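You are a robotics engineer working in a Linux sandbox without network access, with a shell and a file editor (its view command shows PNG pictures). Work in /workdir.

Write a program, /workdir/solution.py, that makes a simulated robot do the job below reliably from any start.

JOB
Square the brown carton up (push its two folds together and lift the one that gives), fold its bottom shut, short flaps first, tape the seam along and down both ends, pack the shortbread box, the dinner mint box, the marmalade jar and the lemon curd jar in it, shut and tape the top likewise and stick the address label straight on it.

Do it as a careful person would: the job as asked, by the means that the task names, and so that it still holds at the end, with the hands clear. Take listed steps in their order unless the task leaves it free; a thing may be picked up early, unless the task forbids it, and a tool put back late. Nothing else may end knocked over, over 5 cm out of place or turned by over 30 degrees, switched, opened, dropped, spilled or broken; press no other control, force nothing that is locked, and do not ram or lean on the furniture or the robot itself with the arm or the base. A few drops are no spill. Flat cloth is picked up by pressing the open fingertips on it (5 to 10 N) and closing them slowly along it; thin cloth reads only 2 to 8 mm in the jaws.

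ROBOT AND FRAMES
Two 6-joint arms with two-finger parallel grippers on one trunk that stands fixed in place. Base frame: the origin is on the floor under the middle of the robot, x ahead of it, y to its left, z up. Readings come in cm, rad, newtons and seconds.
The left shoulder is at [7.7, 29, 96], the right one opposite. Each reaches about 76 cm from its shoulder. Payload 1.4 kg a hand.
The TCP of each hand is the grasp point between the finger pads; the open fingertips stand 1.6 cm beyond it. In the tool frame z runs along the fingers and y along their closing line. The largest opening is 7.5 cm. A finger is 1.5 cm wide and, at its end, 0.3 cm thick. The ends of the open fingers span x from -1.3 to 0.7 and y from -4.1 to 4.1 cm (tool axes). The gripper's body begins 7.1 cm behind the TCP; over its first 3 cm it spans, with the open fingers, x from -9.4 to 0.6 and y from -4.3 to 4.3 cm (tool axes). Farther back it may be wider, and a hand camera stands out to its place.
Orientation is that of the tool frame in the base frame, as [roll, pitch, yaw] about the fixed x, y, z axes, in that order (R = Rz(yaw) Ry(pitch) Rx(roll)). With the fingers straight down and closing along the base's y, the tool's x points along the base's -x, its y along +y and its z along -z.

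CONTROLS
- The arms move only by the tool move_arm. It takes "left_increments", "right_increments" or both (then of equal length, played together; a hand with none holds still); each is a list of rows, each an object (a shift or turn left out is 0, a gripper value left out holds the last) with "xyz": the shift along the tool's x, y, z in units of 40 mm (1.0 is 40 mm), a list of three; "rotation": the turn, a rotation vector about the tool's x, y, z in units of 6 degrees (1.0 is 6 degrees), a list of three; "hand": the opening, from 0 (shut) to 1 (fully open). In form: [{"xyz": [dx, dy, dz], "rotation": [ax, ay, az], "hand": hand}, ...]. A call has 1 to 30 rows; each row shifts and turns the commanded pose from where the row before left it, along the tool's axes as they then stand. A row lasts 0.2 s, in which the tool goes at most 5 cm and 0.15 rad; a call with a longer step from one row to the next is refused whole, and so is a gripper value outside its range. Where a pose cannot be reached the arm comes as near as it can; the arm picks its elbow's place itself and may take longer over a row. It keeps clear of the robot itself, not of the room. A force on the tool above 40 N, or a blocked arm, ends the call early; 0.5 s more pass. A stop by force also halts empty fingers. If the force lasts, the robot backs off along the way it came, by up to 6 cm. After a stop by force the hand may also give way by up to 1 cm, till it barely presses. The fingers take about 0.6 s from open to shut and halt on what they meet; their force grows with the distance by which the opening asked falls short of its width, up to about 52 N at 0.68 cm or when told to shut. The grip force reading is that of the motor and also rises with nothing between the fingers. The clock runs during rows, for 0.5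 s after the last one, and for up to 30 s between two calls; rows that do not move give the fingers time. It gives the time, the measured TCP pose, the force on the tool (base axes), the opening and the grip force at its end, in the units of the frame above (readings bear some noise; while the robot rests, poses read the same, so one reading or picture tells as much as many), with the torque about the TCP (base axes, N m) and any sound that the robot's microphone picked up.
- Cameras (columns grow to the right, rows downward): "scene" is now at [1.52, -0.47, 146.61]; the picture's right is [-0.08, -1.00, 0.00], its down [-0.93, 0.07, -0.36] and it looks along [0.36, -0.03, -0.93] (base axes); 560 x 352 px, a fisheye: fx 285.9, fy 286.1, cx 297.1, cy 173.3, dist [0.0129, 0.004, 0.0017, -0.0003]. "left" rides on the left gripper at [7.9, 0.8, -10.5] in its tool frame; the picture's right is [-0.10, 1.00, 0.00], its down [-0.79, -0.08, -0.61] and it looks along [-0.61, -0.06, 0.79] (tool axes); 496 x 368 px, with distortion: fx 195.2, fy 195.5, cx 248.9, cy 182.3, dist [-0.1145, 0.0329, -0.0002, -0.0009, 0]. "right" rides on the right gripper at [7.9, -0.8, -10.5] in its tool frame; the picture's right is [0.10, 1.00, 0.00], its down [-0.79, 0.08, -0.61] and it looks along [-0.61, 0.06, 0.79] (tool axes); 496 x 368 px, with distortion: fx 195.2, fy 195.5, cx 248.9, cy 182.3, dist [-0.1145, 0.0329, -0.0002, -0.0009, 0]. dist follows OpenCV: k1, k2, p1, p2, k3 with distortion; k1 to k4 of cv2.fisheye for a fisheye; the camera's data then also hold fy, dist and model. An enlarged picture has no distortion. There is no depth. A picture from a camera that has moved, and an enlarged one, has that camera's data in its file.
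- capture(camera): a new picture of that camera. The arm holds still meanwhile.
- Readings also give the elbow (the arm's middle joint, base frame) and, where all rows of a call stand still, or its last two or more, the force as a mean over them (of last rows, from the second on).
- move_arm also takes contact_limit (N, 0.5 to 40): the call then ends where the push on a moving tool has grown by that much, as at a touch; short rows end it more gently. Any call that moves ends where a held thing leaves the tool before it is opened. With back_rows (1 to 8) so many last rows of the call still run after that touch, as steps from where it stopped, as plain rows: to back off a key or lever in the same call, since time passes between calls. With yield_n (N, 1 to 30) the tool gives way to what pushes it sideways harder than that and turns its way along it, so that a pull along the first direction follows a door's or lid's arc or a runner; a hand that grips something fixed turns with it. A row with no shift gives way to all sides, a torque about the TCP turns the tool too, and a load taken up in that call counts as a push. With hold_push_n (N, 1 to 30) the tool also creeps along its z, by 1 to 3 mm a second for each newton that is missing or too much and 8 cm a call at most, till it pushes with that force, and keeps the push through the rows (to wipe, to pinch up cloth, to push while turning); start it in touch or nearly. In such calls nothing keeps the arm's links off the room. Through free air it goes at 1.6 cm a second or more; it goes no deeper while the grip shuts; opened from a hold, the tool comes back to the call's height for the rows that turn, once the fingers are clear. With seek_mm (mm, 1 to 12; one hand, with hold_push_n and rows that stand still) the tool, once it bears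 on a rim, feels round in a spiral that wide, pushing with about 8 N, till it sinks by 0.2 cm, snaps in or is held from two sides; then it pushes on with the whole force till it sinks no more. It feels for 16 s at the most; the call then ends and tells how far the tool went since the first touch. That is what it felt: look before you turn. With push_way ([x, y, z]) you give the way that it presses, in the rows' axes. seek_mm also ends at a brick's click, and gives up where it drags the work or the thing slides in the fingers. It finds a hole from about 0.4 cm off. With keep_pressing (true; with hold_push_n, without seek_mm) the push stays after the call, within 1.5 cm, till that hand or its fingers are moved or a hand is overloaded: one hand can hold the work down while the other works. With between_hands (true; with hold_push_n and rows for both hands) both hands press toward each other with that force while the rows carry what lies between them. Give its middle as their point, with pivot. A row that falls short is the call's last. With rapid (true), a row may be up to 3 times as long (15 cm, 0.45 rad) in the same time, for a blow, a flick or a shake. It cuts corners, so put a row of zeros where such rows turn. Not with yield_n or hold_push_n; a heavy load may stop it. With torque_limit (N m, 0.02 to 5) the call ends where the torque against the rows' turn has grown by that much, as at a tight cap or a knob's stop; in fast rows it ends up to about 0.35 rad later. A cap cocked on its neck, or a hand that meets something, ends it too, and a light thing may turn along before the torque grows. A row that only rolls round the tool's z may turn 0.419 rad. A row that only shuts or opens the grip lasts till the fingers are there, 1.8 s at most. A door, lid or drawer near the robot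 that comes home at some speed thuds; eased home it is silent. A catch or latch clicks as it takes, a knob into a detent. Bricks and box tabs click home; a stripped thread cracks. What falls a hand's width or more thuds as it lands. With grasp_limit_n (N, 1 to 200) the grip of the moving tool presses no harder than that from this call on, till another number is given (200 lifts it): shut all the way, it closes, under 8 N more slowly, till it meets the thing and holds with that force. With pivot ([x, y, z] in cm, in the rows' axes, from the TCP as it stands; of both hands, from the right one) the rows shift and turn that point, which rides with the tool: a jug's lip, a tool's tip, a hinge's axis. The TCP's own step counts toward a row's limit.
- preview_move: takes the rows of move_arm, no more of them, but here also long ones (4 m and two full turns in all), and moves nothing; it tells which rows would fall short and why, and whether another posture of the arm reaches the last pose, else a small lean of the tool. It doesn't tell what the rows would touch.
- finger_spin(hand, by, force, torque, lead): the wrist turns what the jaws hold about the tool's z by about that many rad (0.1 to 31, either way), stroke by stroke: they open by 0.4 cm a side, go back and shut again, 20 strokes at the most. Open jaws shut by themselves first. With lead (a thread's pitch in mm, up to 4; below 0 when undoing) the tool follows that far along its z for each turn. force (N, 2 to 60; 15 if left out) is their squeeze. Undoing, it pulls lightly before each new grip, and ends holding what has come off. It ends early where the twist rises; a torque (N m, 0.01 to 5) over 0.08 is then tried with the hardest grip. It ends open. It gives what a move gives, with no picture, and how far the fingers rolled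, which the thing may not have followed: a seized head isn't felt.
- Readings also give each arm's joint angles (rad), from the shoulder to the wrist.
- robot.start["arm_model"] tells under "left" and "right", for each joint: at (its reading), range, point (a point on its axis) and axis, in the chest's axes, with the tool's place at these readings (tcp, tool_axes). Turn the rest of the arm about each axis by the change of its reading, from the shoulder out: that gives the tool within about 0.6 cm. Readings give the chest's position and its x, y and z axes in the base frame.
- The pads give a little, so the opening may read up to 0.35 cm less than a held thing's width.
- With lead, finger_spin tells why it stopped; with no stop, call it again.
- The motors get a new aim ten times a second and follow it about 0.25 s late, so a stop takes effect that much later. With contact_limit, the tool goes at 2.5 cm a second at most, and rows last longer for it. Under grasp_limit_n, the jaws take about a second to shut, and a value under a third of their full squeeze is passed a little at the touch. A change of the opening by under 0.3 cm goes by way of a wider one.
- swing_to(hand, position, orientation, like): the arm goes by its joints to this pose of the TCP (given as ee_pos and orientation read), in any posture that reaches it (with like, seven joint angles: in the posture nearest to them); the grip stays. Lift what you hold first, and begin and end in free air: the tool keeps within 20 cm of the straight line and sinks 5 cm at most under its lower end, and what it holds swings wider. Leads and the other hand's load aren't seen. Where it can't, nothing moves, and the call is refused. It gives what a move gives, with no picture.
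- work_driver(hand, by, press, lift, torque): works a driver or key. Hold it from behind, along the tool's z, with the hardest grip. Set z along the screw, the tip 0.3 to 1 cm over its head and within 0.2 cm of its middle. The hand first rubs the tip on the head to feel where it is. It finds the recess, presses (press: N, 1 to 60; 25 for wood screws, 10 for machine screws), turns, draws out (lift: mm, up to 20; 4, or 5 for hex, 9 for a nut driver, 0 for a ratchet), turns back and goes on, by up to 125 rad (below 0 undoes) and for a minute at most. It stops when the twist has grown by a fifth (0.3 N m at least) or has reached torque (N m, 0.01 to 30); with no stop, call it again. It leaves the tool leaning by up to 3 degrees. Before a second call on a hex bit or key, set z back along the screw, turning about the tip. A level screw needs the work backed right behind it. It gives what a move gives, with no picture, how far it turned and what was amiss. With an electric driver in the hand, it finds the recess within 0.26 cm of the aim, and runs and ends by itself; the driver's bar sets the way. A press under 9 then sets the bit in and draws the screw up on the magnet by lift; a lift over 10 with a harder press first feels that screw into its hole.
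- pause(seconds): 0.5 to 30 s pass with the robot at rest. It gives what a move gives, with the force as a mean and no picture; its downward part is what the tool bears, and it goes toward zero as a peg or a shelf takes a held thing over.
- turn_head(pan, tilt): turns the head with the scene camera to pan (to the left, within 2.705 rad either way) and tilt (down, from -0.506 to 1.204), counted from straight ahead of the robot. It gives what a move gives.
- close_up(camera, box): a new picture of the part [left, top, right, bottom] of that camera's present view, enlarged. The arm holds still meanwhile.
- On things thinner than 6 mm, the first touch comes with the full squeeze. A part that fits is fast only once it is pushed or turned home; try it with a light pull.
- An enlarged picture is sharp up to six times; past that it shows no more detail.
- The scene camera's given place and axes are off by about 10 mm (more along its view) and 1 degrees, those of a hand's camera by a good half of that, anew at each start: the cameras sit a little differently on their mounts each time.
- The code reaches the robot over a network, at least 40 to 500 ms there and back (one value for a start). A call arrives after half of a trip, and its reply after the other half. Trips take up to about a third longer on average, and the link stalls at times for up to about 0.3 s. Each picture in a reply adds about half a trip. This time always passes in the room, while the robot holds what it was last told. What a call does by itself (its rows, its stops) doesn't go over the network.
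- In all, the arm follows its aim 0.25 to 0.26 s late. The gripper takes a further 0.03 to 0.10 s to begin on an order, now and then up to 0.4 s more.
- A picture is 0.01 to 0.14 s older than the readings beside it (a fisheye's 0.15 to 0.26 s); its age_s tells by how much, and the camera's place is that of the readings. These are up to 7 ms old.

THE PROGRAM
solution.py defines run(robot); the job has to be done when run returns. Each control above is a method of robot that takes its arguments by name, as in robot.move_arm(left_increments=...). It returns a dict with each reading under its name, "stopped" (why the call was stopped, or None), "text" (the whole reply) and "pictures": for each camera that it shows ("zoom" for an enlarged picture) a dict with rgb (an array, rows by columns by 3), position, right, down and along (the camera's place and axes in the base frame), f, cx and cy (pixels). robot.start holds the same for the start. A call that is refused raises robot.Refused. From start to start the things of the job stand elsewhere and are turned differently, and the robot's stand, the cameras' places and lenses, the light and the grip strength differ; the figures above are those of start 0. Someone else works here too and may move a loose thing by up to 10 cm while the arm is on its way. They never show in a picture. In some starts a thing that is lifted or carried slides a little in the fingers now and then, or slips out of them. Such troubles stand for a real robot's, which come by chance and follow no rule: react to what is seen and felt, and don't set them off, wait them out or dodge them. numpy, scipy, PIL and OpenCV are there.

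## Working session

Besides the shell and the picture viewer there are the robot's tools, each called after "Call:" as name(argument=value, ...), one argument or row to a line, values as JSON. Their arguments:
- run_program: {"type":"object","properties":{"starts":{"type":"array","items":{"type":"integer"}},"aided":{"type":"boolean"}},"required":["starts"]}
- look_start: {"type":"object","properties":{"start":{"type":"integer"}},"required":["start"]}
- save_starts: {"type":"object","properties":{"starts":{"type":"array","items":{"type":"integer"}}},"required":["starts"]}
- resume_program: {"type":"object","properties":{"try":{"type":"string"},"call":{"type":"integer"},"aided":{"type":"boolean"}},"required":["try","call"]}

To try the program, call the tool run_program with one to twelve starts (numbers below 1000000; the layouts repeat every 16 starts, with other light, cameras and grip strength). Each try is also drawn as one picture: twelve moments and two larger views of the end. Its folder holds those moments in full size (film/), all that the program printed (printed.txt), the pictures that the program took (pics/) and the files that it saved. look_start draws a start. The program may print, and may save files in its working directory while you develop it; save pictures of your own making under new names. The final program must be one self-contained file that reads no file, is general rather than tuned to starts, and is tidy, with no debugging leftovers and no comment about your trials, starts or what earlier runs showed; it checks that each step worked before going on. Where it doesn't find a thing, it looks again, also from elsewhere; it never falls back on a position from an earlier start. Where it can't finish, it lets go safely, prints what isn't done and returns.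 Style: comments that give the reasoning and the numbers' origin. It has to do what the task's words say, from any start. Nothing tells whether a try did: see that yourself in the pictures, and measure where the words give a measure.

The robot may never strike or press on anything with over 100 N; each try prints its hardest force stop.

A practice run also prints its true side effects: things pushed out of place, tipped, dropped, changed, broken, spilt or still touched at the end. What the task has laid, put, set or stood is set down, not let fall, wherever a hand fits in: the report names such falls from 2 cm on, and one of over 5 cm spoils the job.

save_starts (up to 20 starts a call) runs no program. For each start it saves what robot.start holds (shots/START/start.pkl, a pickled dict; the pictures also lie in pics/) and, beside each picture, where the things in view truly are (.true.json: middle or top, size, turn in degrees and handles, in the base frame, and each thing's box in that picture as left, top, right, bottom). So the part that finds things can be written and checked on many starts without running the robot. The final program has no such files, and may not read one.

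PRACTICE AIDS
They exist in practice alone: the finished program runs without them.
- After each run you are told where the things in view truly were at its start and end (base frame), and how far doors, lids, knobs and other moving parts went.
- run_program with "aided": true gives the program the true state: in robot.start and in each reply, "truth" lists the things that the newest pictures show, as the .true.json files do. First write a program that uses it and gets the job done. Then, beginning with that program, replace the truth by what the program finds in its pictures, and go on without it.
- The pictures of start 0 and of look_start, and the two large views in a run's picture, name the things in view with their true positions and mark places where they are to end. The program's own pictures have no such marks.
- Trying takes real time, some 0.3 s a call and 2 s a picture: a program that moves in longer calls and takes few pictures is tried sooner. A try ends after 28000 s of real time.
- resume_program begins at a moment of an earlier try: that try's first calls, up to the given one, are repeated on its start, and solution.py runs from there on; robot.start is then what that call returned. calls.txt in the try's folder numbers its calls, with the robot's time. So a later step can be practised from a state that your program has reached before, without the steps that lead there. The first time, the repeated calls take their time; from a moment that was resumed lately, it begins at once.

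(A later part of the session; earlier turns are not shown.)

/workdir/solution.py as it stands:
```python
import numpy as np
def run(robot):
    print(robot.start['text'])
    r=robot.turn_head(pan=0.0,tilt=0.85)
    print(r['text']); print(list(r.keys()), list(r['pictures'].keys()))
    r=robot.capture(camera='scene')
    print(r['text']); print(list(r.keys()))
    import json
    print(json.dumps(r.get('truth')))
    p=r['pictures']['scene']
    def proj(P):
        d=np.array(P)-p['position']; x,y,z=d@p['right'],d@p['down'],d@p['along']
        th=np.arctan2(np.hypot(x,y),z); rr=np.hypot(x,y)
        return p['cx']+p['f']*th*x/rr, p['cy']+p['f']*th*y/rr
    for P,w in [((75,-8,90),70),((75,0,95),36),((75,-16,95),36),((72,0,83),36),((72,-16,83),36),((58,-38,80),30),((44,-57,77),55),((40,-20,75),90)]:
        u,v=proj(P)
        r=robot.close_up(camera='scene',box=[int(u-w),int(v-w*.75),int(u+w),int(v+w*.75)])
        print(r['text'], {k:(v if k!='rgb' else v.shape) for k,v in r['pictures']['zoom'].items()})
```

```bash
cd /workdir; ls -R runs/003_start5; cat runs/003_start5/calls.txt; head -c 4000 runs/003_start5/printed.txt; python3 -c "
import cv2,numpy as np,glob
fs=sorted(glob.glob('runs/003_start5/pics/*zoom*.png'));print(fs)
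ims=[cv2.imread(f) for f in fs]
cv2.imwrite('tmp/a.png',np.vstack([np.hstack(ims[1:3]),np.hstack(ims[3:5])]))
cv2.imwrite('tmp/b.png',np.vstack([np.hstack([ims[0],ims[5]]),np.hstack(ims[6:8])]))
"
```

```text
runs/003_start5:
calls.txt
film
film.png
pics
printed.txt
solution.py

runs/003_start5/film:
00_0s.png
01_0s.png
02_0s.png
03_1s.png
04_1s.png
05_1s.png
06_1s.png
07_1s.png
08_1s.png
09_2s.png
10_2s.png
11_2s.png

runs/003_start5/pics:
000_left.json
000_left.png
000_right.json
000_right.png
000_scene.json
000_scene.png
002_scene.json
002_scene.png
003_zoom.json
003_zoom.png
004_zoom.json
004_zoom.png
005_zoom.json
005_zoom.png
006_zoom.json
006_zoom.png
007_zoom.json
007_zoom.png
008_zoom.json
008_zoom.png
009_zoom.json
009_zoom.png
010_zoom.json
010_zoom.png
1 1.3 s turn_head
2 1.4 s capture
3 1.5 s close_up
4 1.6 s close_up
5 1.7 s close_up
6 1.9 s close_up
7 2.0 s close_up
8 2.1 s close_up
9 2.2 s close_up
10 2.3 s close_up
time: 0.0
left_ee_pos: [29.34, 41.61, 101.66]
left_orientation: [3.124, 0.002, -3.14]
left_force: [-0.1, 0.3, 0.7]
left_torque: [0.0, -0.03, 0.03]
left_finger_gap: 7.49
left_grasp_force: 0.1
left_joint angles: [-0.387, 0.11, 0.0, 1.564, 1.459, 1.587, -0.386]
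left_elbow: [10.5, 31.81, 122.2]
right_ee_pos: [22.12, -50.33, 102.12]
right_orientation: [-3.126, -0.004, 3.14]
right_force: [-0.8, -0.3, 0.1]
right_torque: [-0.02, -0.01, 0.0]
right_finger_gap: 7.49
right_grasp_force: 0.1
right_joint angles: [-0.773, 0.068, 0.0, 1.593, 1.473, 1.585, -0.771]
right_elbow: [8.72, -32.58, 122.31]
chest position: [-0.0, -0.0, 96.0]
chest axes: [[1.0, 0.0, 0.0], [0.0, 1.0, 0.0], [0.0, 0.0, 1.0]]
head pan, tilt: [-0.134, 1.201]
time: 1.3
left_ee_pos: [29.35, 41.61, 101.66]
left_orientation: [3.124, 0.002, -3.14]
left_force: [0.3, 0.6, 0.4]
left_torque: [-0.01, -0.01, 0.01]
left_finger_gap: 7.49
left_grasp_force: 0.2
left_joint angles: [-0.387, 0.11, 0.0, 1.564, 1.459, 1.587, -0.386]
left_elbow: [10.5, 31.81, 122.2]
right_ee_pos: [22.13, -50.33, 102.12]
right_orientation: [-3.126, -0.004, 3.14]
right_force: [0.3, 0.0, 0.4]
right_torque: [0.0, -0.01, 0.01]
right_finger_gap: 7.49
right_grasp_force: 0.0
right_joint angles: [-0.773, 0.068, 0.0, 1.593, 1.473, 1.585, -0.771]
right_elbow: [8.72, -32.58, 122.31]
chest position: [-0.0, -0.0, 96.0]
chest axes: [[1.0, 0.0, 0.0], [0.0, 1.0, 0.0], [0.0, 0.0, 1.0]]
head pan, tilt: [-0.002, 0.85]
['stopped', 'text', 'time', 'left_ee_pos', 'left_orientation', 'left_force', 'left_torque', 'left_finger_gap', 'left_grasp_force', 'left_joint angles', 'left_elbow', 'right_ee_pos', 'right_orientation', 'right_force', 'right_torque', 'right_finger_gap', 'right_grasp_force', 'right_joint angles', 'right_elbow', 'chest position', 'chest axes', 'head pan, tilt', 'truth', 'pictures'] []
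taken
['stopped', 'text', 'taken', 'truth', 'pictures']
[{"name": "brown carton", "centre": [40.7, -13.1, 74.2], "size": [24.0, 10.1, 0.4], "yaw": -108.0, "tilt": 0, "foot_top_z": [74.0, 74.3]}, {"name": "shortbread box", "centre": [57.0, 5.1, 75.8], "size": [11.0, 5.0, 3.6], "yaw": -64.0, "tilt": 0, "foot_top_z": [74.0, 77.6]}, {"name": "brown carton inside", "top": [36.5, -11.7, 82.8], "size": [22.8, 15.8], "yaw": -108.0}, {"name": "dinner mint box", "centre": [59.6, -24.6, 75.5], "size": [9.0, 4.5, 3.0], "yaw": 108.0, "tilt": 0, "foot_top_z": [74.0, 77.0]}, {"name": "marmalade jar", "centre": [31.9, 11.4, 77.0], "size": [5.2, 5.2, 6.0], "yaw": 9.0, "tilt": 0, "foot_top_z": [74.0, 80.0]}, {"name": "lemon curd jar", "centre": [45.8, 7.7, 77.0], "size": [5.2, 5.2, 6.0], "yaw": -3.0, "tilt": 0, "foot_top_z": [74.0, 80.0]}, {"name": "address label", "centre": [58.1, -38.3, 81.5], "size": [7.6, 11.4, 0.0], "yaw": -103.0, "tilt": 0, "foot_top_z": [81.4, 81.6]}, {"name": "microwave timer dial", "centre": [48.0, 31.6, 100.7], "handles": [[48.0, 31.6, 100.7]], "moves": "turns", "axis": [1.0, 0.0, 0.0], "pivot": [49.4, 31.6, 100.7], "now": 0.0, "shut_open": [0.0, 300.0]}, {"name": "microwave power dial", "centre": [48.0, 31.6, 110.4], "handles": [[48.0, 31.6, 110.4]], "moves": "turns", "axis": [1.0, 0.0, 0.0], "pivot": [49.4, 31.6, 110.4], "now": 180.0, "shut_open": [0.0, 180.0]}, {"name": "microwave door", "centre": [50.8, 54.6, 105.1], "handles": [[45.6, 40.1, 105.1]], "moves": "turns", "axis": [0.0, 0.0, -1.0], "pivot": [49.4, 71.8, 104.5], "now": 0.0, "shut_open": [0.0, 100.0]}, {"name": "brown carton right bottom flap", "centre": [25.8, -29.7, 74.5], "handles": [[23.3, -26.0, 74.4]], "moves": "turns", "axis": [0.31, 0.95, -0.03], "pivot": [29.9, -31.1, 74.5], "now": -0.0, "shut_open":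 [90.0, 0.0]}, {"name": "brown carton right wall", "centre": [34.3, -32.6, 74.5], "moves": "turns", "axis": [-0.95, 0.31, 0.0], "pivot": [37.0, -24.5, 74.3], "now": 2.0, "shut_open": [90.0, 0.0]}, {"name": "brown carton back bottom flap", "centre": [26.5, -26.3, 75.2], "handles": [[22.0, -28.9, 75.2]], "moves": "turns", "axis": [-0.31, -0.95, 0.0], "pivot": [30.6['runs/003_start5/pics/003_zoom.png', 'runs/003_start5/pics/004_zoom.png', 'runs/003_start5/pics/005_zoom.png', 'runs/003_start5/pics/006_zoom.png', 'runs/003_start5/pics/007_zoom.png', 'runs/003_start5/pics/008_zoom.png', 'runs/003_start5/pics/009_zoom.png', 'runs/003_start5/pics/010_zoom.png']
```

View /workdir/tmp/a.png

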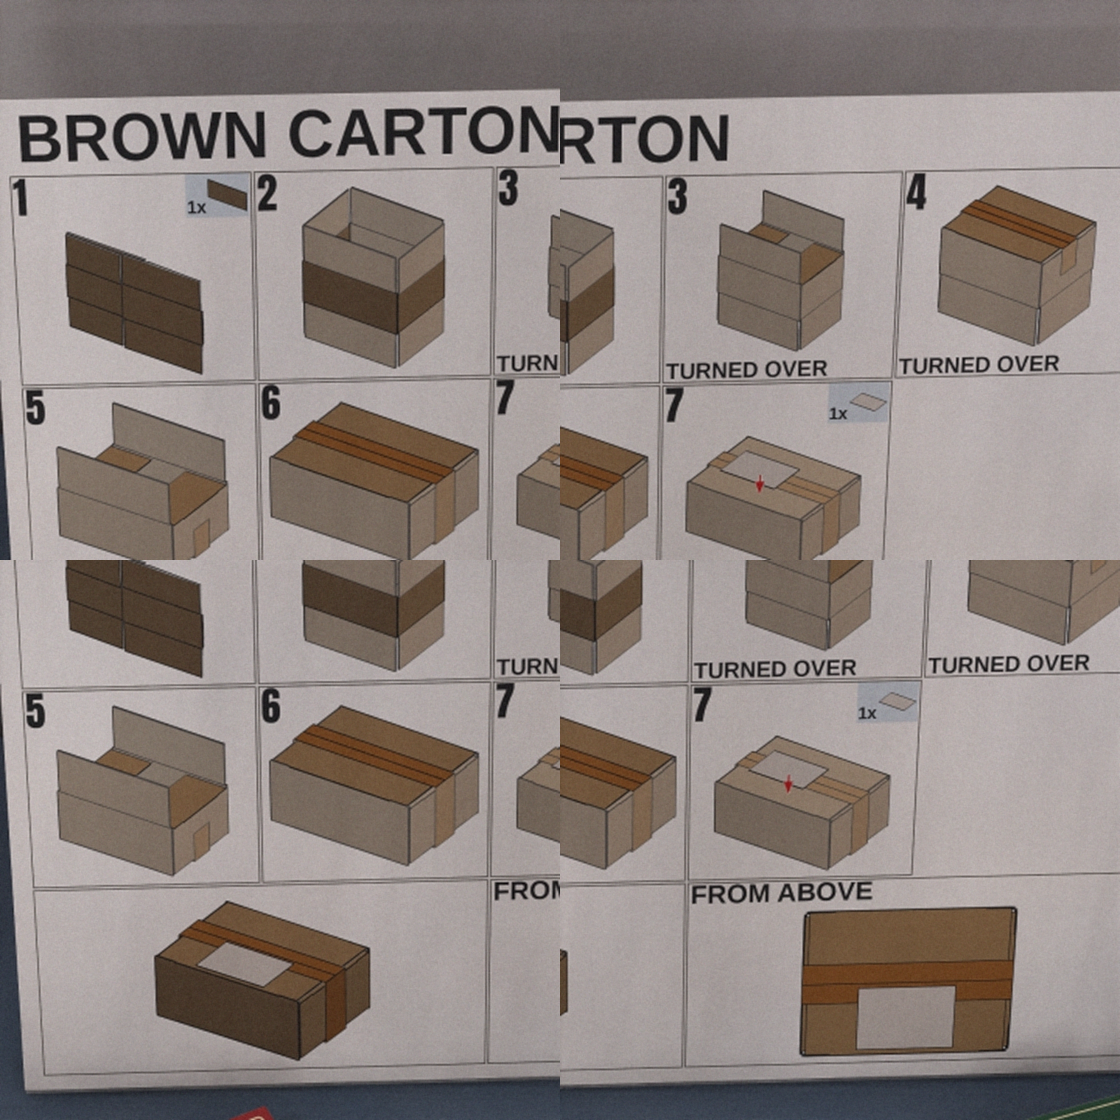

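View /workdir/tmp/b.png

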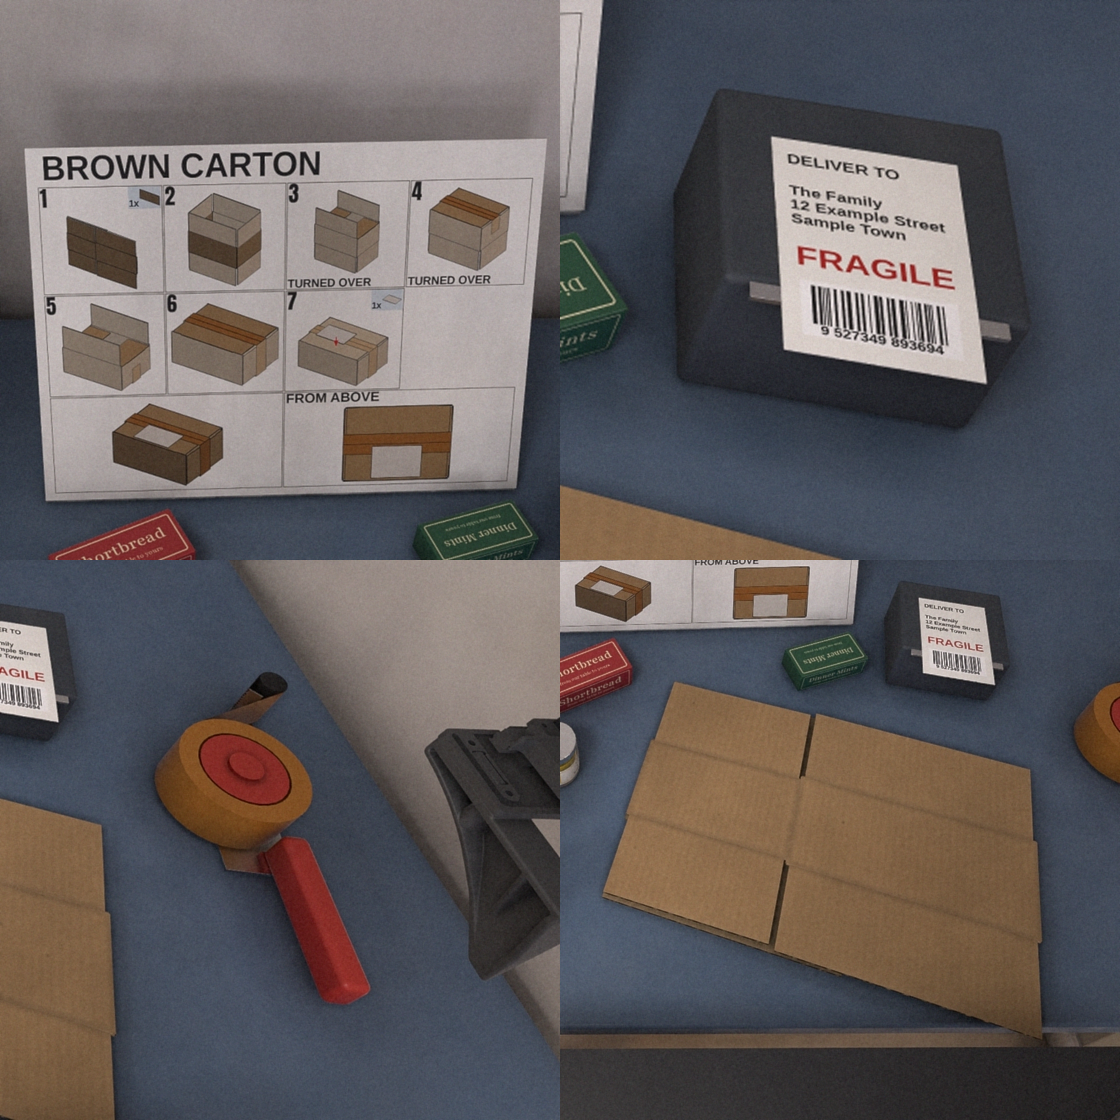

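View /workdir/runs/003_start5/film.png

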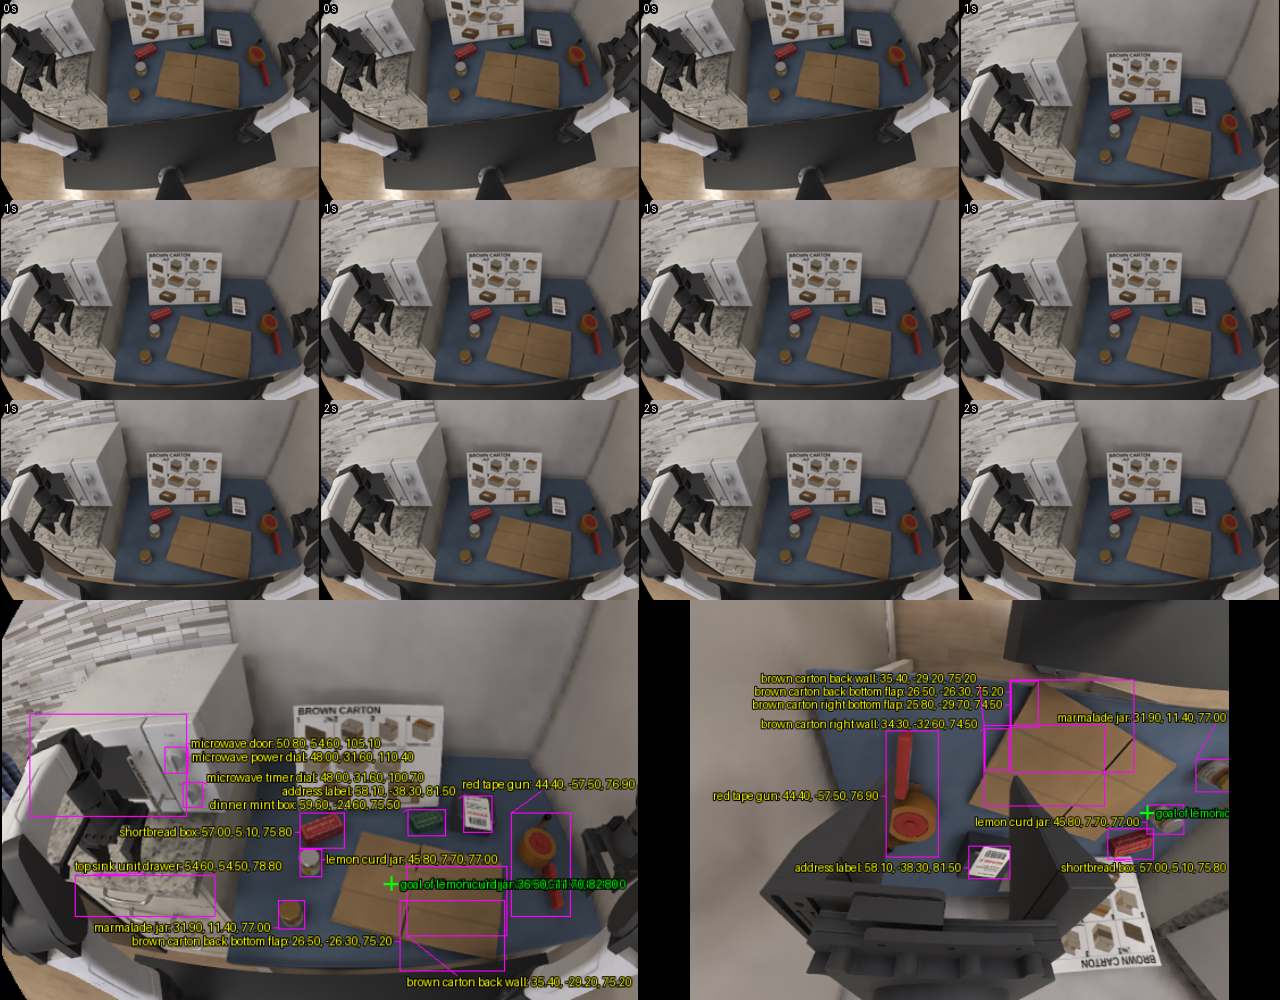

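```bash
cd /workdir; python3 -c "
import cv2
print(cv2.imread('runs/003_start5/film/11_2s.png').shape, cv2.imread('runs/003_start5/film.png').shape)
import json
for s in range(16):
  for c in ['scene','left','right']:
    for t in json.load(open(f'shots/{s}/pics/000_{c}.true.json'))['things']:
        if t['name']=='red tape gun': print(s,t)
"; pip list 2>/dev/null | head -50
```

```text
(400, 640, 3) (1000, 1280, 3)
0 {'name': 'red tape gun', 'centre': [51.4, -41.6, 76.9], 'size': [30.7, 12.5, 5.8], 'yaw': 10.0, 'tilt': 0, 'foot_top_z': [74.0, 79.8], 'handles': [[42.5, -44.9, 76.9]], 'box': [387, 49, 444, 136]}
0 {'name': 'red tape gun', 'centre': [51.4, -41.6, 76.9], 'size': [30.7, 12.5, 5.8], 'yaw': 10.0, 'tilt': 0, 'foot_top_z': [74.0, 79.8], 'handles': [[42.5, -44.9, 76.9]], 'box': [-7, 207, 72, 277]}
0 {'name': 'red tape gun', 'centre': [51.4, -41.6, 76.9], 'size': [30.7, 12.5, 5.8], 'yaw': 10.0, 'tilt': 0, 'foot_top_z': [74.0, 79.8], 'handles': [[42.5, -44.9, 76.9]], 'box': [228, 148, 288, 262]}
5 {'name': 'red tape gun', 'centre': [44.4, -57.5, 76.9], 'size': [30.7, 12.5, 5.8], 'yaw': -8.0, 'tilt': 0, 'foot_top_z': [74.0, 79.8], 'handles': [[34.9, -57.9, 76.9]], 'box': [428, 65, 474, 152]}
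5 {'name': 'red tape gun', 'centre': [44.4, -57.5, 76.9], 'size': [30.7, 12.5, 5.8], 'yaw': -8.0, 'tilt': 0, 'foot_top_z': [74.0, 79.8], 'handles': [[34.9, -57.9, 76.9]]}
5 {'name': 'red tape gun', 'centre': [44.4, -57.5, 76.9], 'size': [30.7, 12.5, 5.8], 'yaw': -8.0, 'tilt': 0, 'foot_top_z': [74.0, 79.8], 'handles': [[34.9, -57.9, 76.9]], 'box': [180, 120, 228, 236]}
```

```bash
cd /workdir; mkdir -p src exp; cat > tools/kin_fit.py <<'E'
import pickle,numpy as np
from scipy.spatial.transform import Rotation as Ro
for s in [0,1,5,9]:
  d=pickle.load(open(f'shots/{s}/start.pkl','rb'))
  for h in ['left','right']:
    m=d['arm_model'][h]
    P=np.array(m['point']);A=np.array(m['axis']);q=np.array(m['at'])
    # undo all joints -> zero pose
    pts=[p.copy() for p in P]; ax=[a.copy() for a in A]; tcp=np.array(m['tcp']); T=np.array(m['tool_axes']).T
    q0=np.array([0,0,0,np.pi/2,np.pi/2,np.pi/2,0])
    for i in range(7):
        if i==2: continue
        R=Ro.from_rotvec(ax[i]/np.linalg.norm(ax[i])*(q0[i]-q[i])).as_matrix()
        for j in range(i+1,7):
            pts[j]=pts[i]+R@(pts[j]-pts[i]); ax[j]=R@ax[j]
        tcp=pts[i]+R@(tcp-pts[i]); T=R@T
    np.set_printoptions(precision=3,suppress=True,linewidth=200)
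    print(s,h,np.array(pts).tolist().__repr__()[:0],np.round(pts,2).tolist(),np.round(ax,3).tolist(),tcp,T.T.round(3).tolist())
E
python3 tools/kin_fit.py
```

```text
0 left  [[6.0, 30.0, -4.09], [8.0, 30.0, 0.0], [8.0, 30.0, 0.0], [8.0, 29.99, 26.4], [32.5, 30.0, 32.4], [36.45, 30.0, 25.0], [32.51, 30.0, 21.47]] [[0.0, 0.0, -1.0], [-0.0, 1.0, 0.0], [0.0, 0.0, 0.0], [-0.0, 1.0, 0.0], [-0.0, 1.0, 0.0], [1.0, 0.0, -0.0], [-0.0, 0.0, 1.0]] [28.098 30.001  8.367] [[-1.0, 0.0, -0.0], [0.0, 1.0, -0.0], [0.0, -0.0, -1.0]]
0 right  [[6.0, -30.0, -4.09], [8.0, -30.0, 0.0], [8.0, -30.0, 0.0], [8.0, -29.99, 26.4], [32.5, -30.0, 32.4], [36.45, -30.0, 25.0], [32.5, -30.0, 21.47]] [[0.0, 0.0, 1.0], [0.0, 1.0, 0.0], [0.0, 0.0, 0.0], [0.0, 1.0, -0.0], [0.0, 1.0, -0.0], [-1.0, 0.0, 0.0], [0.0, -0.0, -1.0]] [ 28.1   -30.001   8.375] [[-1.0, 0.0, 0.0], [0.0, 1.0, -0.0], [0.0, -0.0, -1.0]]
1 left  [[6.0, 30.0, -4.09], [8.0, 30.0, 0.0], [8.0, 30.0, 0.0], [8.0, 30.0, 26.4], [32.5, 30.0, 32.4], [36.45, 30.0, 25.0], [32.5, 30.0, 21.47]] [[0.0, 0.0, -1.0], [-0.0, 1.0, 0.0], [0.0, 0.0, 0.0], [-0.0, 1.0, 0.0], [-0.0, 1.0, 0.0], [1.0, 0.0, 0.0], [-0.0, 0.0, 1.0]] [28.102 29.993  8.369] [[-1.0, -0.0, -0.0], [-0.0, 1.0, -0.0], [0.0, -0.0, -1.0]]
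1 right  [[6.0, -30.0, -4.09], [7.99, -30.0, 0.0], [7.99, -30.0, 0.0], [7.99, -30.0, 26.4], [32.5, -29.99, 32.4], [36.44, -30.0, 25.0], [32.5, -30.0, 21.47]] [[0.0, 0.0, 1.0], [0.0, 1.0, 0.0], [0.0, 0.0, 0.0], [0.0, 1.0, 0.0], [0.0, 1.0, 0.0], [-1.0, 0.0, -0.0], [0.0, -0.0, -1.0]] [ 28.101 -29.998   8.375] [[-1.0, 0.0, -0.0], [0.0, 1.0, -0.0], [0.0, -0.0, -1.0]]
5 left  [[6.0, 30.0, -4.09], [8.0, 30.0, 0.0], [8.0, 30.0, 0.0], [8.0, 30.0, 26.4], [32.5, 29.99, 32.4], [36.45, 30.0, 25.0], [32.51, 30.0, 21.47]] [[0.0, 0.0, -1.0], [0.0, 1.0, 0.0], [0.0, 0.0, 0.0], [0.0, 1.0, 0.0], [0.0, 1.0, 0.0], [1.0, -0.0, -0.0], [0.0, -0.0, 1.0]] [28.097 30.005  8.366] [[-1.0, 0.0, 0.0], [0.0, 1.0, 0.0], [-0.0, 0.0, -1.0]]
5 right  [[6.0, -30.0, -4.09], [7.99, -30.0, 0.0], [7.99, -30.0, 0.0], [8.0, -30.0, 26.4], [32.5, -30.0, 32.4], [36.45, -30.0, 24.99], [32.51, -30.0, 21.46]] [[0.0, 0.0, 1.0], [0.0, 1.0, 0.0], [0.0, 0.0, 0.0], [0.0, 1.0, -0.0], [0.0, 1.0, -0.0], [-1.0, -0.0, 0.0], [-0.0, -0.0, -1.0]] [ 28.096 -29.998   8.366] [[-1.0, -0.0, 0.0], [0.0, 1.0, -0.0], [-0.0, -0.0, -1.0]]
9 left  [[6.0, 30.0, -4.09], [8.0, 30.0, -0.0], [8.0, 30.0, -0.0], [8.0, 30.0, 26.4], [32.5, 30.0, 32.4], [36.44, 30.0, 25.01], [32.49, 30.0, 21.47]] [[0.0, 0.0, -1.0], [0.0, 1.0, 0.0], [0.0, 0.0, 0.0], [0.0, 1.0, -0.0], [0.0, 1.0, -0.0], [1.0, -0.0, 0.0], [-0.0, 0.0, 1.0]] [28.096 29.996  8.374] [[-1.0, 0.0, -0.0], [-0.0, 1.0, -0.0], [0.0, -0.0, -1.0]]
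9 right  [[6.0, -30.0, -4.09], [7.99, -30.0, 0.0], [7.99, -30.0, 0.0], [8.0, -29.99, 26.4], [32.5, -30.0, 32.4], [36.46, -30.0, 25.0], [32.5, -30.0, 21.47]] [[0.0, 0.0, 1.0], [0.0, 1.0, 0.0], [0.0, 0.0, 0.0], [0.0, 1.0, 0.0], [0.0, 1.0, 0.0], [-1.0, 0.0, 0.0], [-0.0, 0.0, -1.0]] [ 28.107 -30.007   8.373] [[-1.0, 0.0, 0.0], [0.0, 1.0, 0.0], [-0.0, 0.0, -1.0]]
```

```bash
cd /workdir; cat > src/base.py <<'E'
import numpy as np, cv2, json, pickle
from scipy.spatial.transform import Rotation as Ro
np.set_printoptions(precision=2,suppress=True,linewidth=200)
V=lambda *a: np.array(a,float)
X,Y,Z=np.eye(3)
deg=np.radians
def unit(v): v=np.asarray(v,float); return v/np.linalg.norm(v)
def rot(axis,a): return Ro.from_rotvec(unit(axis)*a).as_matrix()
def rvec(R): return Ro.from_matrix(R).as_rotvec()
def rpy(o): return Ro.from_euler('xyz',o).as_matrix()
def frame(z,x):
    z=unit(z); x=np.asarray(x,float); x=unit(x-z*(x@z)); return np.column_stack([x,np.cross(z,x),z])
DOWN=frame(-Z,-X)
SIDE={'left':1,'right':-1}
LO=V(-2.583,-1.536,0.035,-1.536,0.035,-2.059); HI=V(3.019,2.059,3.054,1.536,3.107,2.059)
def ik(hand,p,R):
    s=SIDE[hand]
    w=p-4.4*R[:,0]-16.63*R[:,2]-V(6,30*s,96)
    az=np.arctan2(w[1],w[0]); Rl=rot(Z,-az)@R
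    z=Rl[:,2]; b=np.arcsin(np.clip(z[1],-1,1)); th=np.arctan2(-z[0],-z[2])
    M=(rot(Y,th)@rot(X,b)).T@Rl@DOWN.T
    roll=np.arctan2(M[1,0],M[0,0])
    r=np.hypot(w[0],w[1])-2+7.4*np.sin(th); h=w[2]+7.4*np.cos(th)
    L1,L2,off=26.4,np.hypot(24.5,6),np.arctan2(6,24.5)
    d=np.hypot(r,h); c=(d*d-L1*L1-L2*L2)/(2*L1*L2)
    if abs(c)>1: return None
    e=np.arccos(c); q2=np.arctan2(r,h)-np.arctan2(L2*np.sin(e),L1+L2*np.cos(e)); q4=e+off
    q5=th-q2-q4+np.pi
    q5=(q5+np.pi)%(2*np.pi)-np.pi
    return V(-s*az,q2,q4,q5,np.pi/2+s*b,s*roll)
def margin(hand,p,R):
    q=ik(hand,p,R)
    if q is None: return -1.
    lo=LO.copy(); lo[2]=0.24
    return min((q-lo).min(),(HI-q).min())
def fk(hand,q,all=False):
    s=SIDE[hand]
    R1=rot(Z,-s*q[0]); a=V(6,30*s,96)+R1@V(2,0,0)
    R2=R1@rot(Y,q[1]); b=a+R2@V(0,0,26.4)
    R3=R2@rot(Y,q[2]-np.pi/2); c=b+R3@V(24.5,0,6)
    R4=R3@rot(Y,q[3]-np.pi/2); w=c+R4@V(0,0,-7.4)
    R=R4@rot(X,s*(q[4]-np.pi/2))@rot(Z,s*q[5])@DOWN
    p=w+R@V(4.4,0,16.63)
    return (a,b,c,w,p,R) if all else (p,R)
class Bot:
    def __init__(s,robot):
        s.r=robot; s.last=robot.start; s.n=0
        s.cmd={h:s.pose(h) for h in SIDE}
    def pose(s,h): return V(*s.last[h+'_ee_pos']),rpy(s.last[h+'_orientation'])
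    def force(s,h): return V(*s.last[h+'_force'])
    def joints(s,h): return np.delete(V(*s.last[h+'_joint angles']),2)
    def rows(s,h,path):
        p,R=s.cmd[h]; out=[]
        for q,Q,g in path:
            row={'xyz':(R.T@(q-p)/4).tolist(),'rotation':(rvec(R.T@Q)/deg(6)).tolist()}
            if g is not None: row['hand']=float(np.clip(g,0,1))
            out.append(row); p,R=q,Q
        return out
    def play(s,paths,**kw):
        n=max(len(v) for v in paths.values())
        paths={h:v+[v[-1]]*(n-len(v)) for h,v in paths.items()}
        for i in range(0,n,30):
            a={h+'_increments':s.rows(h,v[i:i+30]) for h,v in paths.items()}
            s.last=s.r.move_arm(**a,**kw); s.n+=1
            if s.last['stopped']:
                print('STOP',s.last['stopped'])
                for h in paths: s.cmd[h]=s.pose(h)
                return False
            for h,v in paths.items(): s.cmd[h]=v[i:i+30][-1][:2]
        return True
    def line(s,h,way,step=3.0,turn=0.12,g=None):
        p,R=s.cmd[h]; out=[]
        for w in way:
            q=p if w[0] is None else np.asarray(w[0],float); Q=R if w[1] is None else w[1]
            gg=w[2] if len(w)>2 else g
            v=rvec(Q@R.T); n=max(1,int(np.ceil(max(np.linalg.norm(q-p)/step,np.linalg.norm(v)/turn))))
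            out+=[(p+(q-p)*k/n,Ro.from_rotvec(v*k/n).as_matrix()@R,gg) for k in range(1,n+1)]
            p,R=q,Q
        return out
    def go(s,h,p=None,R=None,g=None,step=3.0,turn=0.12,**kw):
        return s.play({h:s.line(h,[(p,R)],step,turn,g)},**kw)
    def show(s,h,tag=''):
        p,R=s.pose(h); c,C=s.cmd[h]
        print(tag,h,'t',s.last['time'],'p',p,'err',p-c,'rerr',np.degrees(rvec(R@C.T)),'F',s.force(h),'T',s.last[h+'_torque'],'gap',s.last[h+'_finger_gap'],s.last[h+'_grasp_force'],'q',s.joints(h))
E
cat > tools/mk.sh <<'E'
#!/bin/bash
cd /workdir; cat src/base.py "$@" > solution.py; python3 -m py_compile solution.py
E
chmod +x tools/mk.sh
python3 - <<'E'
import sys; sys.path.insert(0,'src')
from base import *
for s in [0,1,5]:
  d=pickle.load(open(f'shots/{s}/start.pkl','rb'))
  for h in SIDE:
    p=V(*d[h+'_ee_pos']);R=rpy(d[h+'_orientation'])
    print(ik(h,p,R),d[h+'_joint angles'])
rng=np.random.default_rng(0)
for i in range(5):
    h=['left','right'][i%2]; q=V(.3,.4,1.5,.5,1.5,0)+rng.uniform(-.6,.6,6); print(ik(h,*fk(h,q))-q)
E
cat > exp/e1.py <<'E'
def run(robot):
    b=Bot(robot); h='right'
    b.show(h,'start')
    b.go(h); b.show(h,'zero'); print(b.last['text'], list(b.last['pictures']))
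    for i in range(3):
        b.go(h,V(35,-35,95),DOWN); b.show(h,'a')
        b.go(h); b.show(h,'zero')
        b.go(h,V(45,-20,85),rot(Z,.5)@DOWN); b.show(h,'b')
        b.go(h); b.show(h,'zero')
    for i in range(5):
        b.go(h,b.cmd[h][0]+V(0,0.2,0)); b.show(h,'small')
    for i in range(5):
        b.go(h,b.cmd[h][0]+V(0,-0.2,0)); b.show(h,'small')
    for i in range(5):
        b.go(h,b.cmd[h][0]+V(0,0,0.2)); b.show(h,'smallz')
    print(robot.preview_move(right_increments=[{'xyz':[0,0,1]},{'xyz':[-20,0,0]}])['text'])
    b.go(h,V(40,-20,80),DOWN,g=0); b.show(h,'shut')
    for i in range(12):
        b.go(h,b.cmd[h][0]+V(0,0,-0.5)); b.show(h,'press')
    b.go(h); b.show(h,'zero')
    b.go(h); b.show(h,'zero')
    b.go(h,V(40,-20,82)); b.show(h,'up')
    c=b.cmd[h]
    b.go(h,V(40,-20,72),step=.5,contact_limit=5); b.show(h,'touch'); print(b.last['text'])
    b.go(h); b.show(h,'zero')
    b.go(h,V(40,-20,82),DOWN); b.show(h,'up')
    b.go(h,V(40,-20,72),step=1,contact_limit=12); b.show(h,'touch'); print(b.last['text'])
    b.go(h); b.show(h,'zero')
    b.go(h,V(40,-20,82),DOWN); b.show(h,'up')
    b.go(h,V(40,-20,100),DOWN); b.show(h,'up')
    b.go(h,V(40,-20,112),DOWN); b.show(h,'unreach'); print(b.last['text'])
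    b.go(h,V(40,-20,100),DOWN); b.show(h,'back')
E
tools/mk.sh exp/e1.py
```

```text
[0.51 0.22 1.6  1.31 1.57 0.51] [0.513, 0.223, 0.0, 1.602, 1.314, 1.566, 0.513]
[-0.48  0.09  1.77  1.27  1.58 -0.48] [-0.485, 0.086, 0.0, 1.775, 1.274, 1.585, -0.483]
[0.27 0.22 1.61 1.32 1.58 0.27] [0.271, 0.222, 0.0, 1.607, 1.319, 1.576, 0.271]
[0.76 0.27 1.55 1.33 1.57 0.75] [0.756, 0.267, 0.0, 1.552, 1.325, 1.567, 0.752]
[-0.39  0.11  1.56  1.46  1.59 -0.39] [-0.387, 0.11, 0.0, 1.564, 1.459, 1.587, -0.386]
[-0.77  0.07  1.59  1.47  1.58 -0.77] [-0.773, 0.068, 0.0, 1.593, 1.473, 1.585, -0.771]
[ 0.  0. -0.  0.  0. -0.]
[ 0. -0.  0.  0.  0. -0.]
[ 0.  0. -0.  0.  0. -0.]
[ 0.  0.  0. -0.  0.  0.]
[ 0. -0.  0.  0.  0.  0.]
```

Call:
run_program(
  starts=[5],
)

```text
start 5: the program ran to its end; ended at 57 s after 54 calls; force stops 0; side effects: none; picture: runs/004_start5/film.png
truly, at the start (base frame, cm): brown carton middle [40.7, -13.1, 74.2], turned -108.0 degrees; shortbread box middle [57.0, 5.1, 75.8], turned -64.0 degrees; brown carton inside top [36.5, -11.7, 82.8], turned -108.0 degrees; dinner mint box middle [59.6, -24.6, 75.5], turned 108.0 degrees; marmalade jar middle [31.9, 11.4, 77.0], turned 9.0 degrees; lemon curd jar middle [45.8, 7.7, 77.0], turned -3.0 degrees; address label middle [58.1, -38.3, 81.5], turned -103.0 degrees; microwave timer dial middle [48.0, 31.6, 100.7], turned to 0.0 degrees (shut 0.0, open 300.0); microwave power dial middle [48.0, 31.6, 110.4], turned to 180.0 degrees (shut 0.0, open 180.0); microwave door middle [50.8, 54.6, 105.1], turned to 0.0 degrees (shut 0.0, open 100.0); brown carton right bottom flap middle [25.8, -29.7, 74.5], turned to -0.0 degrees (shut 90.0, open 0.0); brown carton right wall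 middle [34.3, -32.6, 74.5], turned to 2.0 degrees (shut 90.0, open 0.0); brown carton back bottom flap middle [26.5, -26.3, 75.2], turned to 0.0 degrees (shut 90.0, open 0.0); red tape gun middle [44.4, -57.5, 76.9], turned -8.0 degrees; brown carton back wall middle [35.4, -29.2, 75.2], turned to 178.0 degrees (shut 90.0, open 0.0); top sink unit drawer middle [54.6, 54.5, 78.8], slid to 0.0 (shut 0.0, open 47.5)
truly, at the end (base frame, cm): brown carton middle [40.7, -13.1, 74.2], turned -108.0 degrees; shortbread box middle [57.0, 5.1, 75.8], turned -64.0 degrees; brown carton inside top [36.5, -11.7, 82.8], turned -108.0 degrees; dinner mint box middle [59.6, -24.6, 75.5], turned 108.0 degrees; marmalade jar middle [31.9, 11.4, 77.0], turned 9.0 degrees; lemon curd jar middle [45.8, 7.7, 77.0], turned -3.0 degrees; address label middle [58.1, -38.3, 81.5], turned -103.0 degrees; brown carton back wall middle [35.4, -29.2, 75.2], turned to 178.0 degrees (shut 90.0, open 0.0); brown carton left wall middle [41.8, -9.7, 74.9], turned to 2.0 degrees (shut 90.0, open 0.0); brown carton front top flap middle [49.6, -16.0, 74.2], turned to 0.0 degrees (shut 90.0, open 0.0); brown carton back top flap middle [44.3, -32.1, 75.2], turned to 0.0 degrees (shut 90.0, open 0.0); brown carton left top flap middle [50.4, -12.6, 74.9], turned to 0.0 degrees (shut 90.0, open 0.0); brown carton front bottom flap middle [31.8, -10.1, 74.2], turned to 0.0 degrees (shut 90.0, open 0.0); brown carton back bottom flap middle [26.5, -26.3, 75.2], turned to 0.0 degrees (shut 90.0, open 0.0); brown carton left bottom flap middle [33.3, -6.9, 74.9], turned to 0.0 degrees (shut 90.0, open 0.0); microwave timer dial middle [48.0, 31.6, 100.7], turned to 0.0 degrees (shut 0.0, open 300.0)
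truly, parts that move: microwave timer dial turns from 0 (shut) to 300 (open) degrees: 0 at the start, 0 to 0 on the way, 0 at the end; microwave power dial turns from 0 (shut) to 180 (open) degrees: 180 at the start, 180 to 180 on the way, 180 at the end; microwave door turns from 0 (shut) to 100 (open) degrees: 0 at the start, 0 to 0 on the way, 0 at the end; brown carton right bottom flap turns from 90 (shut) to 0 (open) degrees: -0 at the start, -0 to -0 on the way, -0 at the end; brown carton right wall turns from 90 (shut) to 0 (open) degrees: 2 at the start, 2 to 2 on the way, 2 at the end; brown carton back bottom flap turns from 90 (shut) to 0 (open) degrees: 0 at the start, 0 to 0 on the way, 0 at the end; brown carton back wall turns from 90 (shut) to 0 (open) degrees: 178 at the start, 178 to 178 on the way, 178 at the end; top sink unit drawer slides from 0 (shut) to 475 (open) mm: 0 at the start, 0 to 0 on the way, 0 at the end
lbow: [10.49, 31.81, 122.18]
right_ee_pos: [39.8, -20.06, 76.89]
right_orientation: [-3.14, -0.007, 3.138]
right_force: [1.9, 1.2, 1.4]
right_torque: [-0.06, 0.02, 0.02]
right_finger_gap: 0.0
right_grasp_force: 38.5
right_joint angles: [0.255, 0.719, 0.0, 1.73, 0.702, 1.571, 0.258]
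right_elbow: [24.8, -25.09, 115.89]
right joints allow a turn about the tool's z of: [1.745, -2.443]
chest position: [-0.0, -0.0, 96.0]
chest axes: [[1.0, 0.0, 0.0], [0.0, 1.0, 0.0], [0.0, 0.0, 1.0]]
head pan, tilt: [-0.134, 1.201]
stopped in row 9 (right hand): the force on the tool changed by as much as was asked; the commanded pose now lies on the row's line, as far along as the tool got
zero right t 52.5 p [ 39.79 -20.03  76.9 ] err [-0.01  0.03  0.01] rerr [ 0.   -0.    0.11] F [4.2 0.8 0. ] T [-0.01, -0.01, 0.02] gap 0.0 39.0 q [0.26 0.72 1.73 0.7  1.57 0.26]
up right t 53.4 p [ 40.08 -20.07  81.44] err [ 0.08 -0.07 -0.56] rerr [-0.09  0.29 -0.21] F [ 0.9  1.1 -2.2] T [0.03, -0.04, -0.05] gap 0.0 38.3 q [0.25 0.63 1.67 0.85 1.57 0.26]
up right t 55.2 p [ 40.16 -20.07  99.88] err [ 0.16 -0.07 -0.12] rerr [ 0.09 -0.52 -0.09] F [-7.2 -2.3 -3.1] T [0.03, -0.05, -0.01] gap 0.0 37.9 q [0.25 0.51 1.1  1.52 1.57 0.25]
unreach right t 56.0 p [ 40.17 -20.04 100.1 ] err [  0.17  -0.04 -11.9 ] rerr [ 0.21 -0.63 -0.09] F [-3.  -1.9 -2. ] T [0.02, 0.02, 0.0] gap 0.0 38.1 q [0.25 0.51 1.1  1.52 1.57 0.25]
time: 56.0
left_ee_pos: [29.34, 41.61, 101.66]
left_orientation: [3.124, 0.002, -3.14]
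left_force: [-0.5, -0.4, 1.1]
left_torque: [0.0, 0.0, -0.01]
left_finger_gap: 7.49
left_grasp_force: 0.1
left_joint angles: [-0.387, 0.11, 0.0, 1.566, 1.459, 1.587, -0.386]
left_elbow: [10.49, 31.81, 122.18]
right_ee_pos: [40.17, -20.04, 100.1]
right_orientation: [3.138, 0.011, 3.14]
right_force: [-3.0, -1.9, -2.0]
right_torque: [0.02, 0.02, 0.0]
right_finger_gap: 0.0
right_grasp_force: 38.1
right_joint angles: [0.253, 0.508, 0.0, 1.098, 1.524, 1.571, 0.253]
right_elbow: [20.4, -26.3, 119.1]
right hand out of reach, approached as far as the arm can: row 1 (row 1: joint 4 at its end (1 is at the shoulder); short by 2.6 cm and 0.0 rad)
right joints allow a turn about the tool's z of: [1.745, -2.443]
chest position: [-0.0, -0.0, 96.0]
chest axes: [[1.0, 0.0, 0.0], [0.0, 1.0, 0.0], [0.0, 0.0, 1.0]]
head pan, tilt: [-0.134, 1.201]
back right t 57.4 p [ 40.32 -19.86  88.45] err [  0.32   0.14 -11.55] rerr [ 0.32 -1.15 -0.09] F [0.9 0.3 1.6] T [0.05, 0.07, 0.0] gap 0.0 37.9 q [0.26 0.52 1.54 1.06 1.57 0.26]
```

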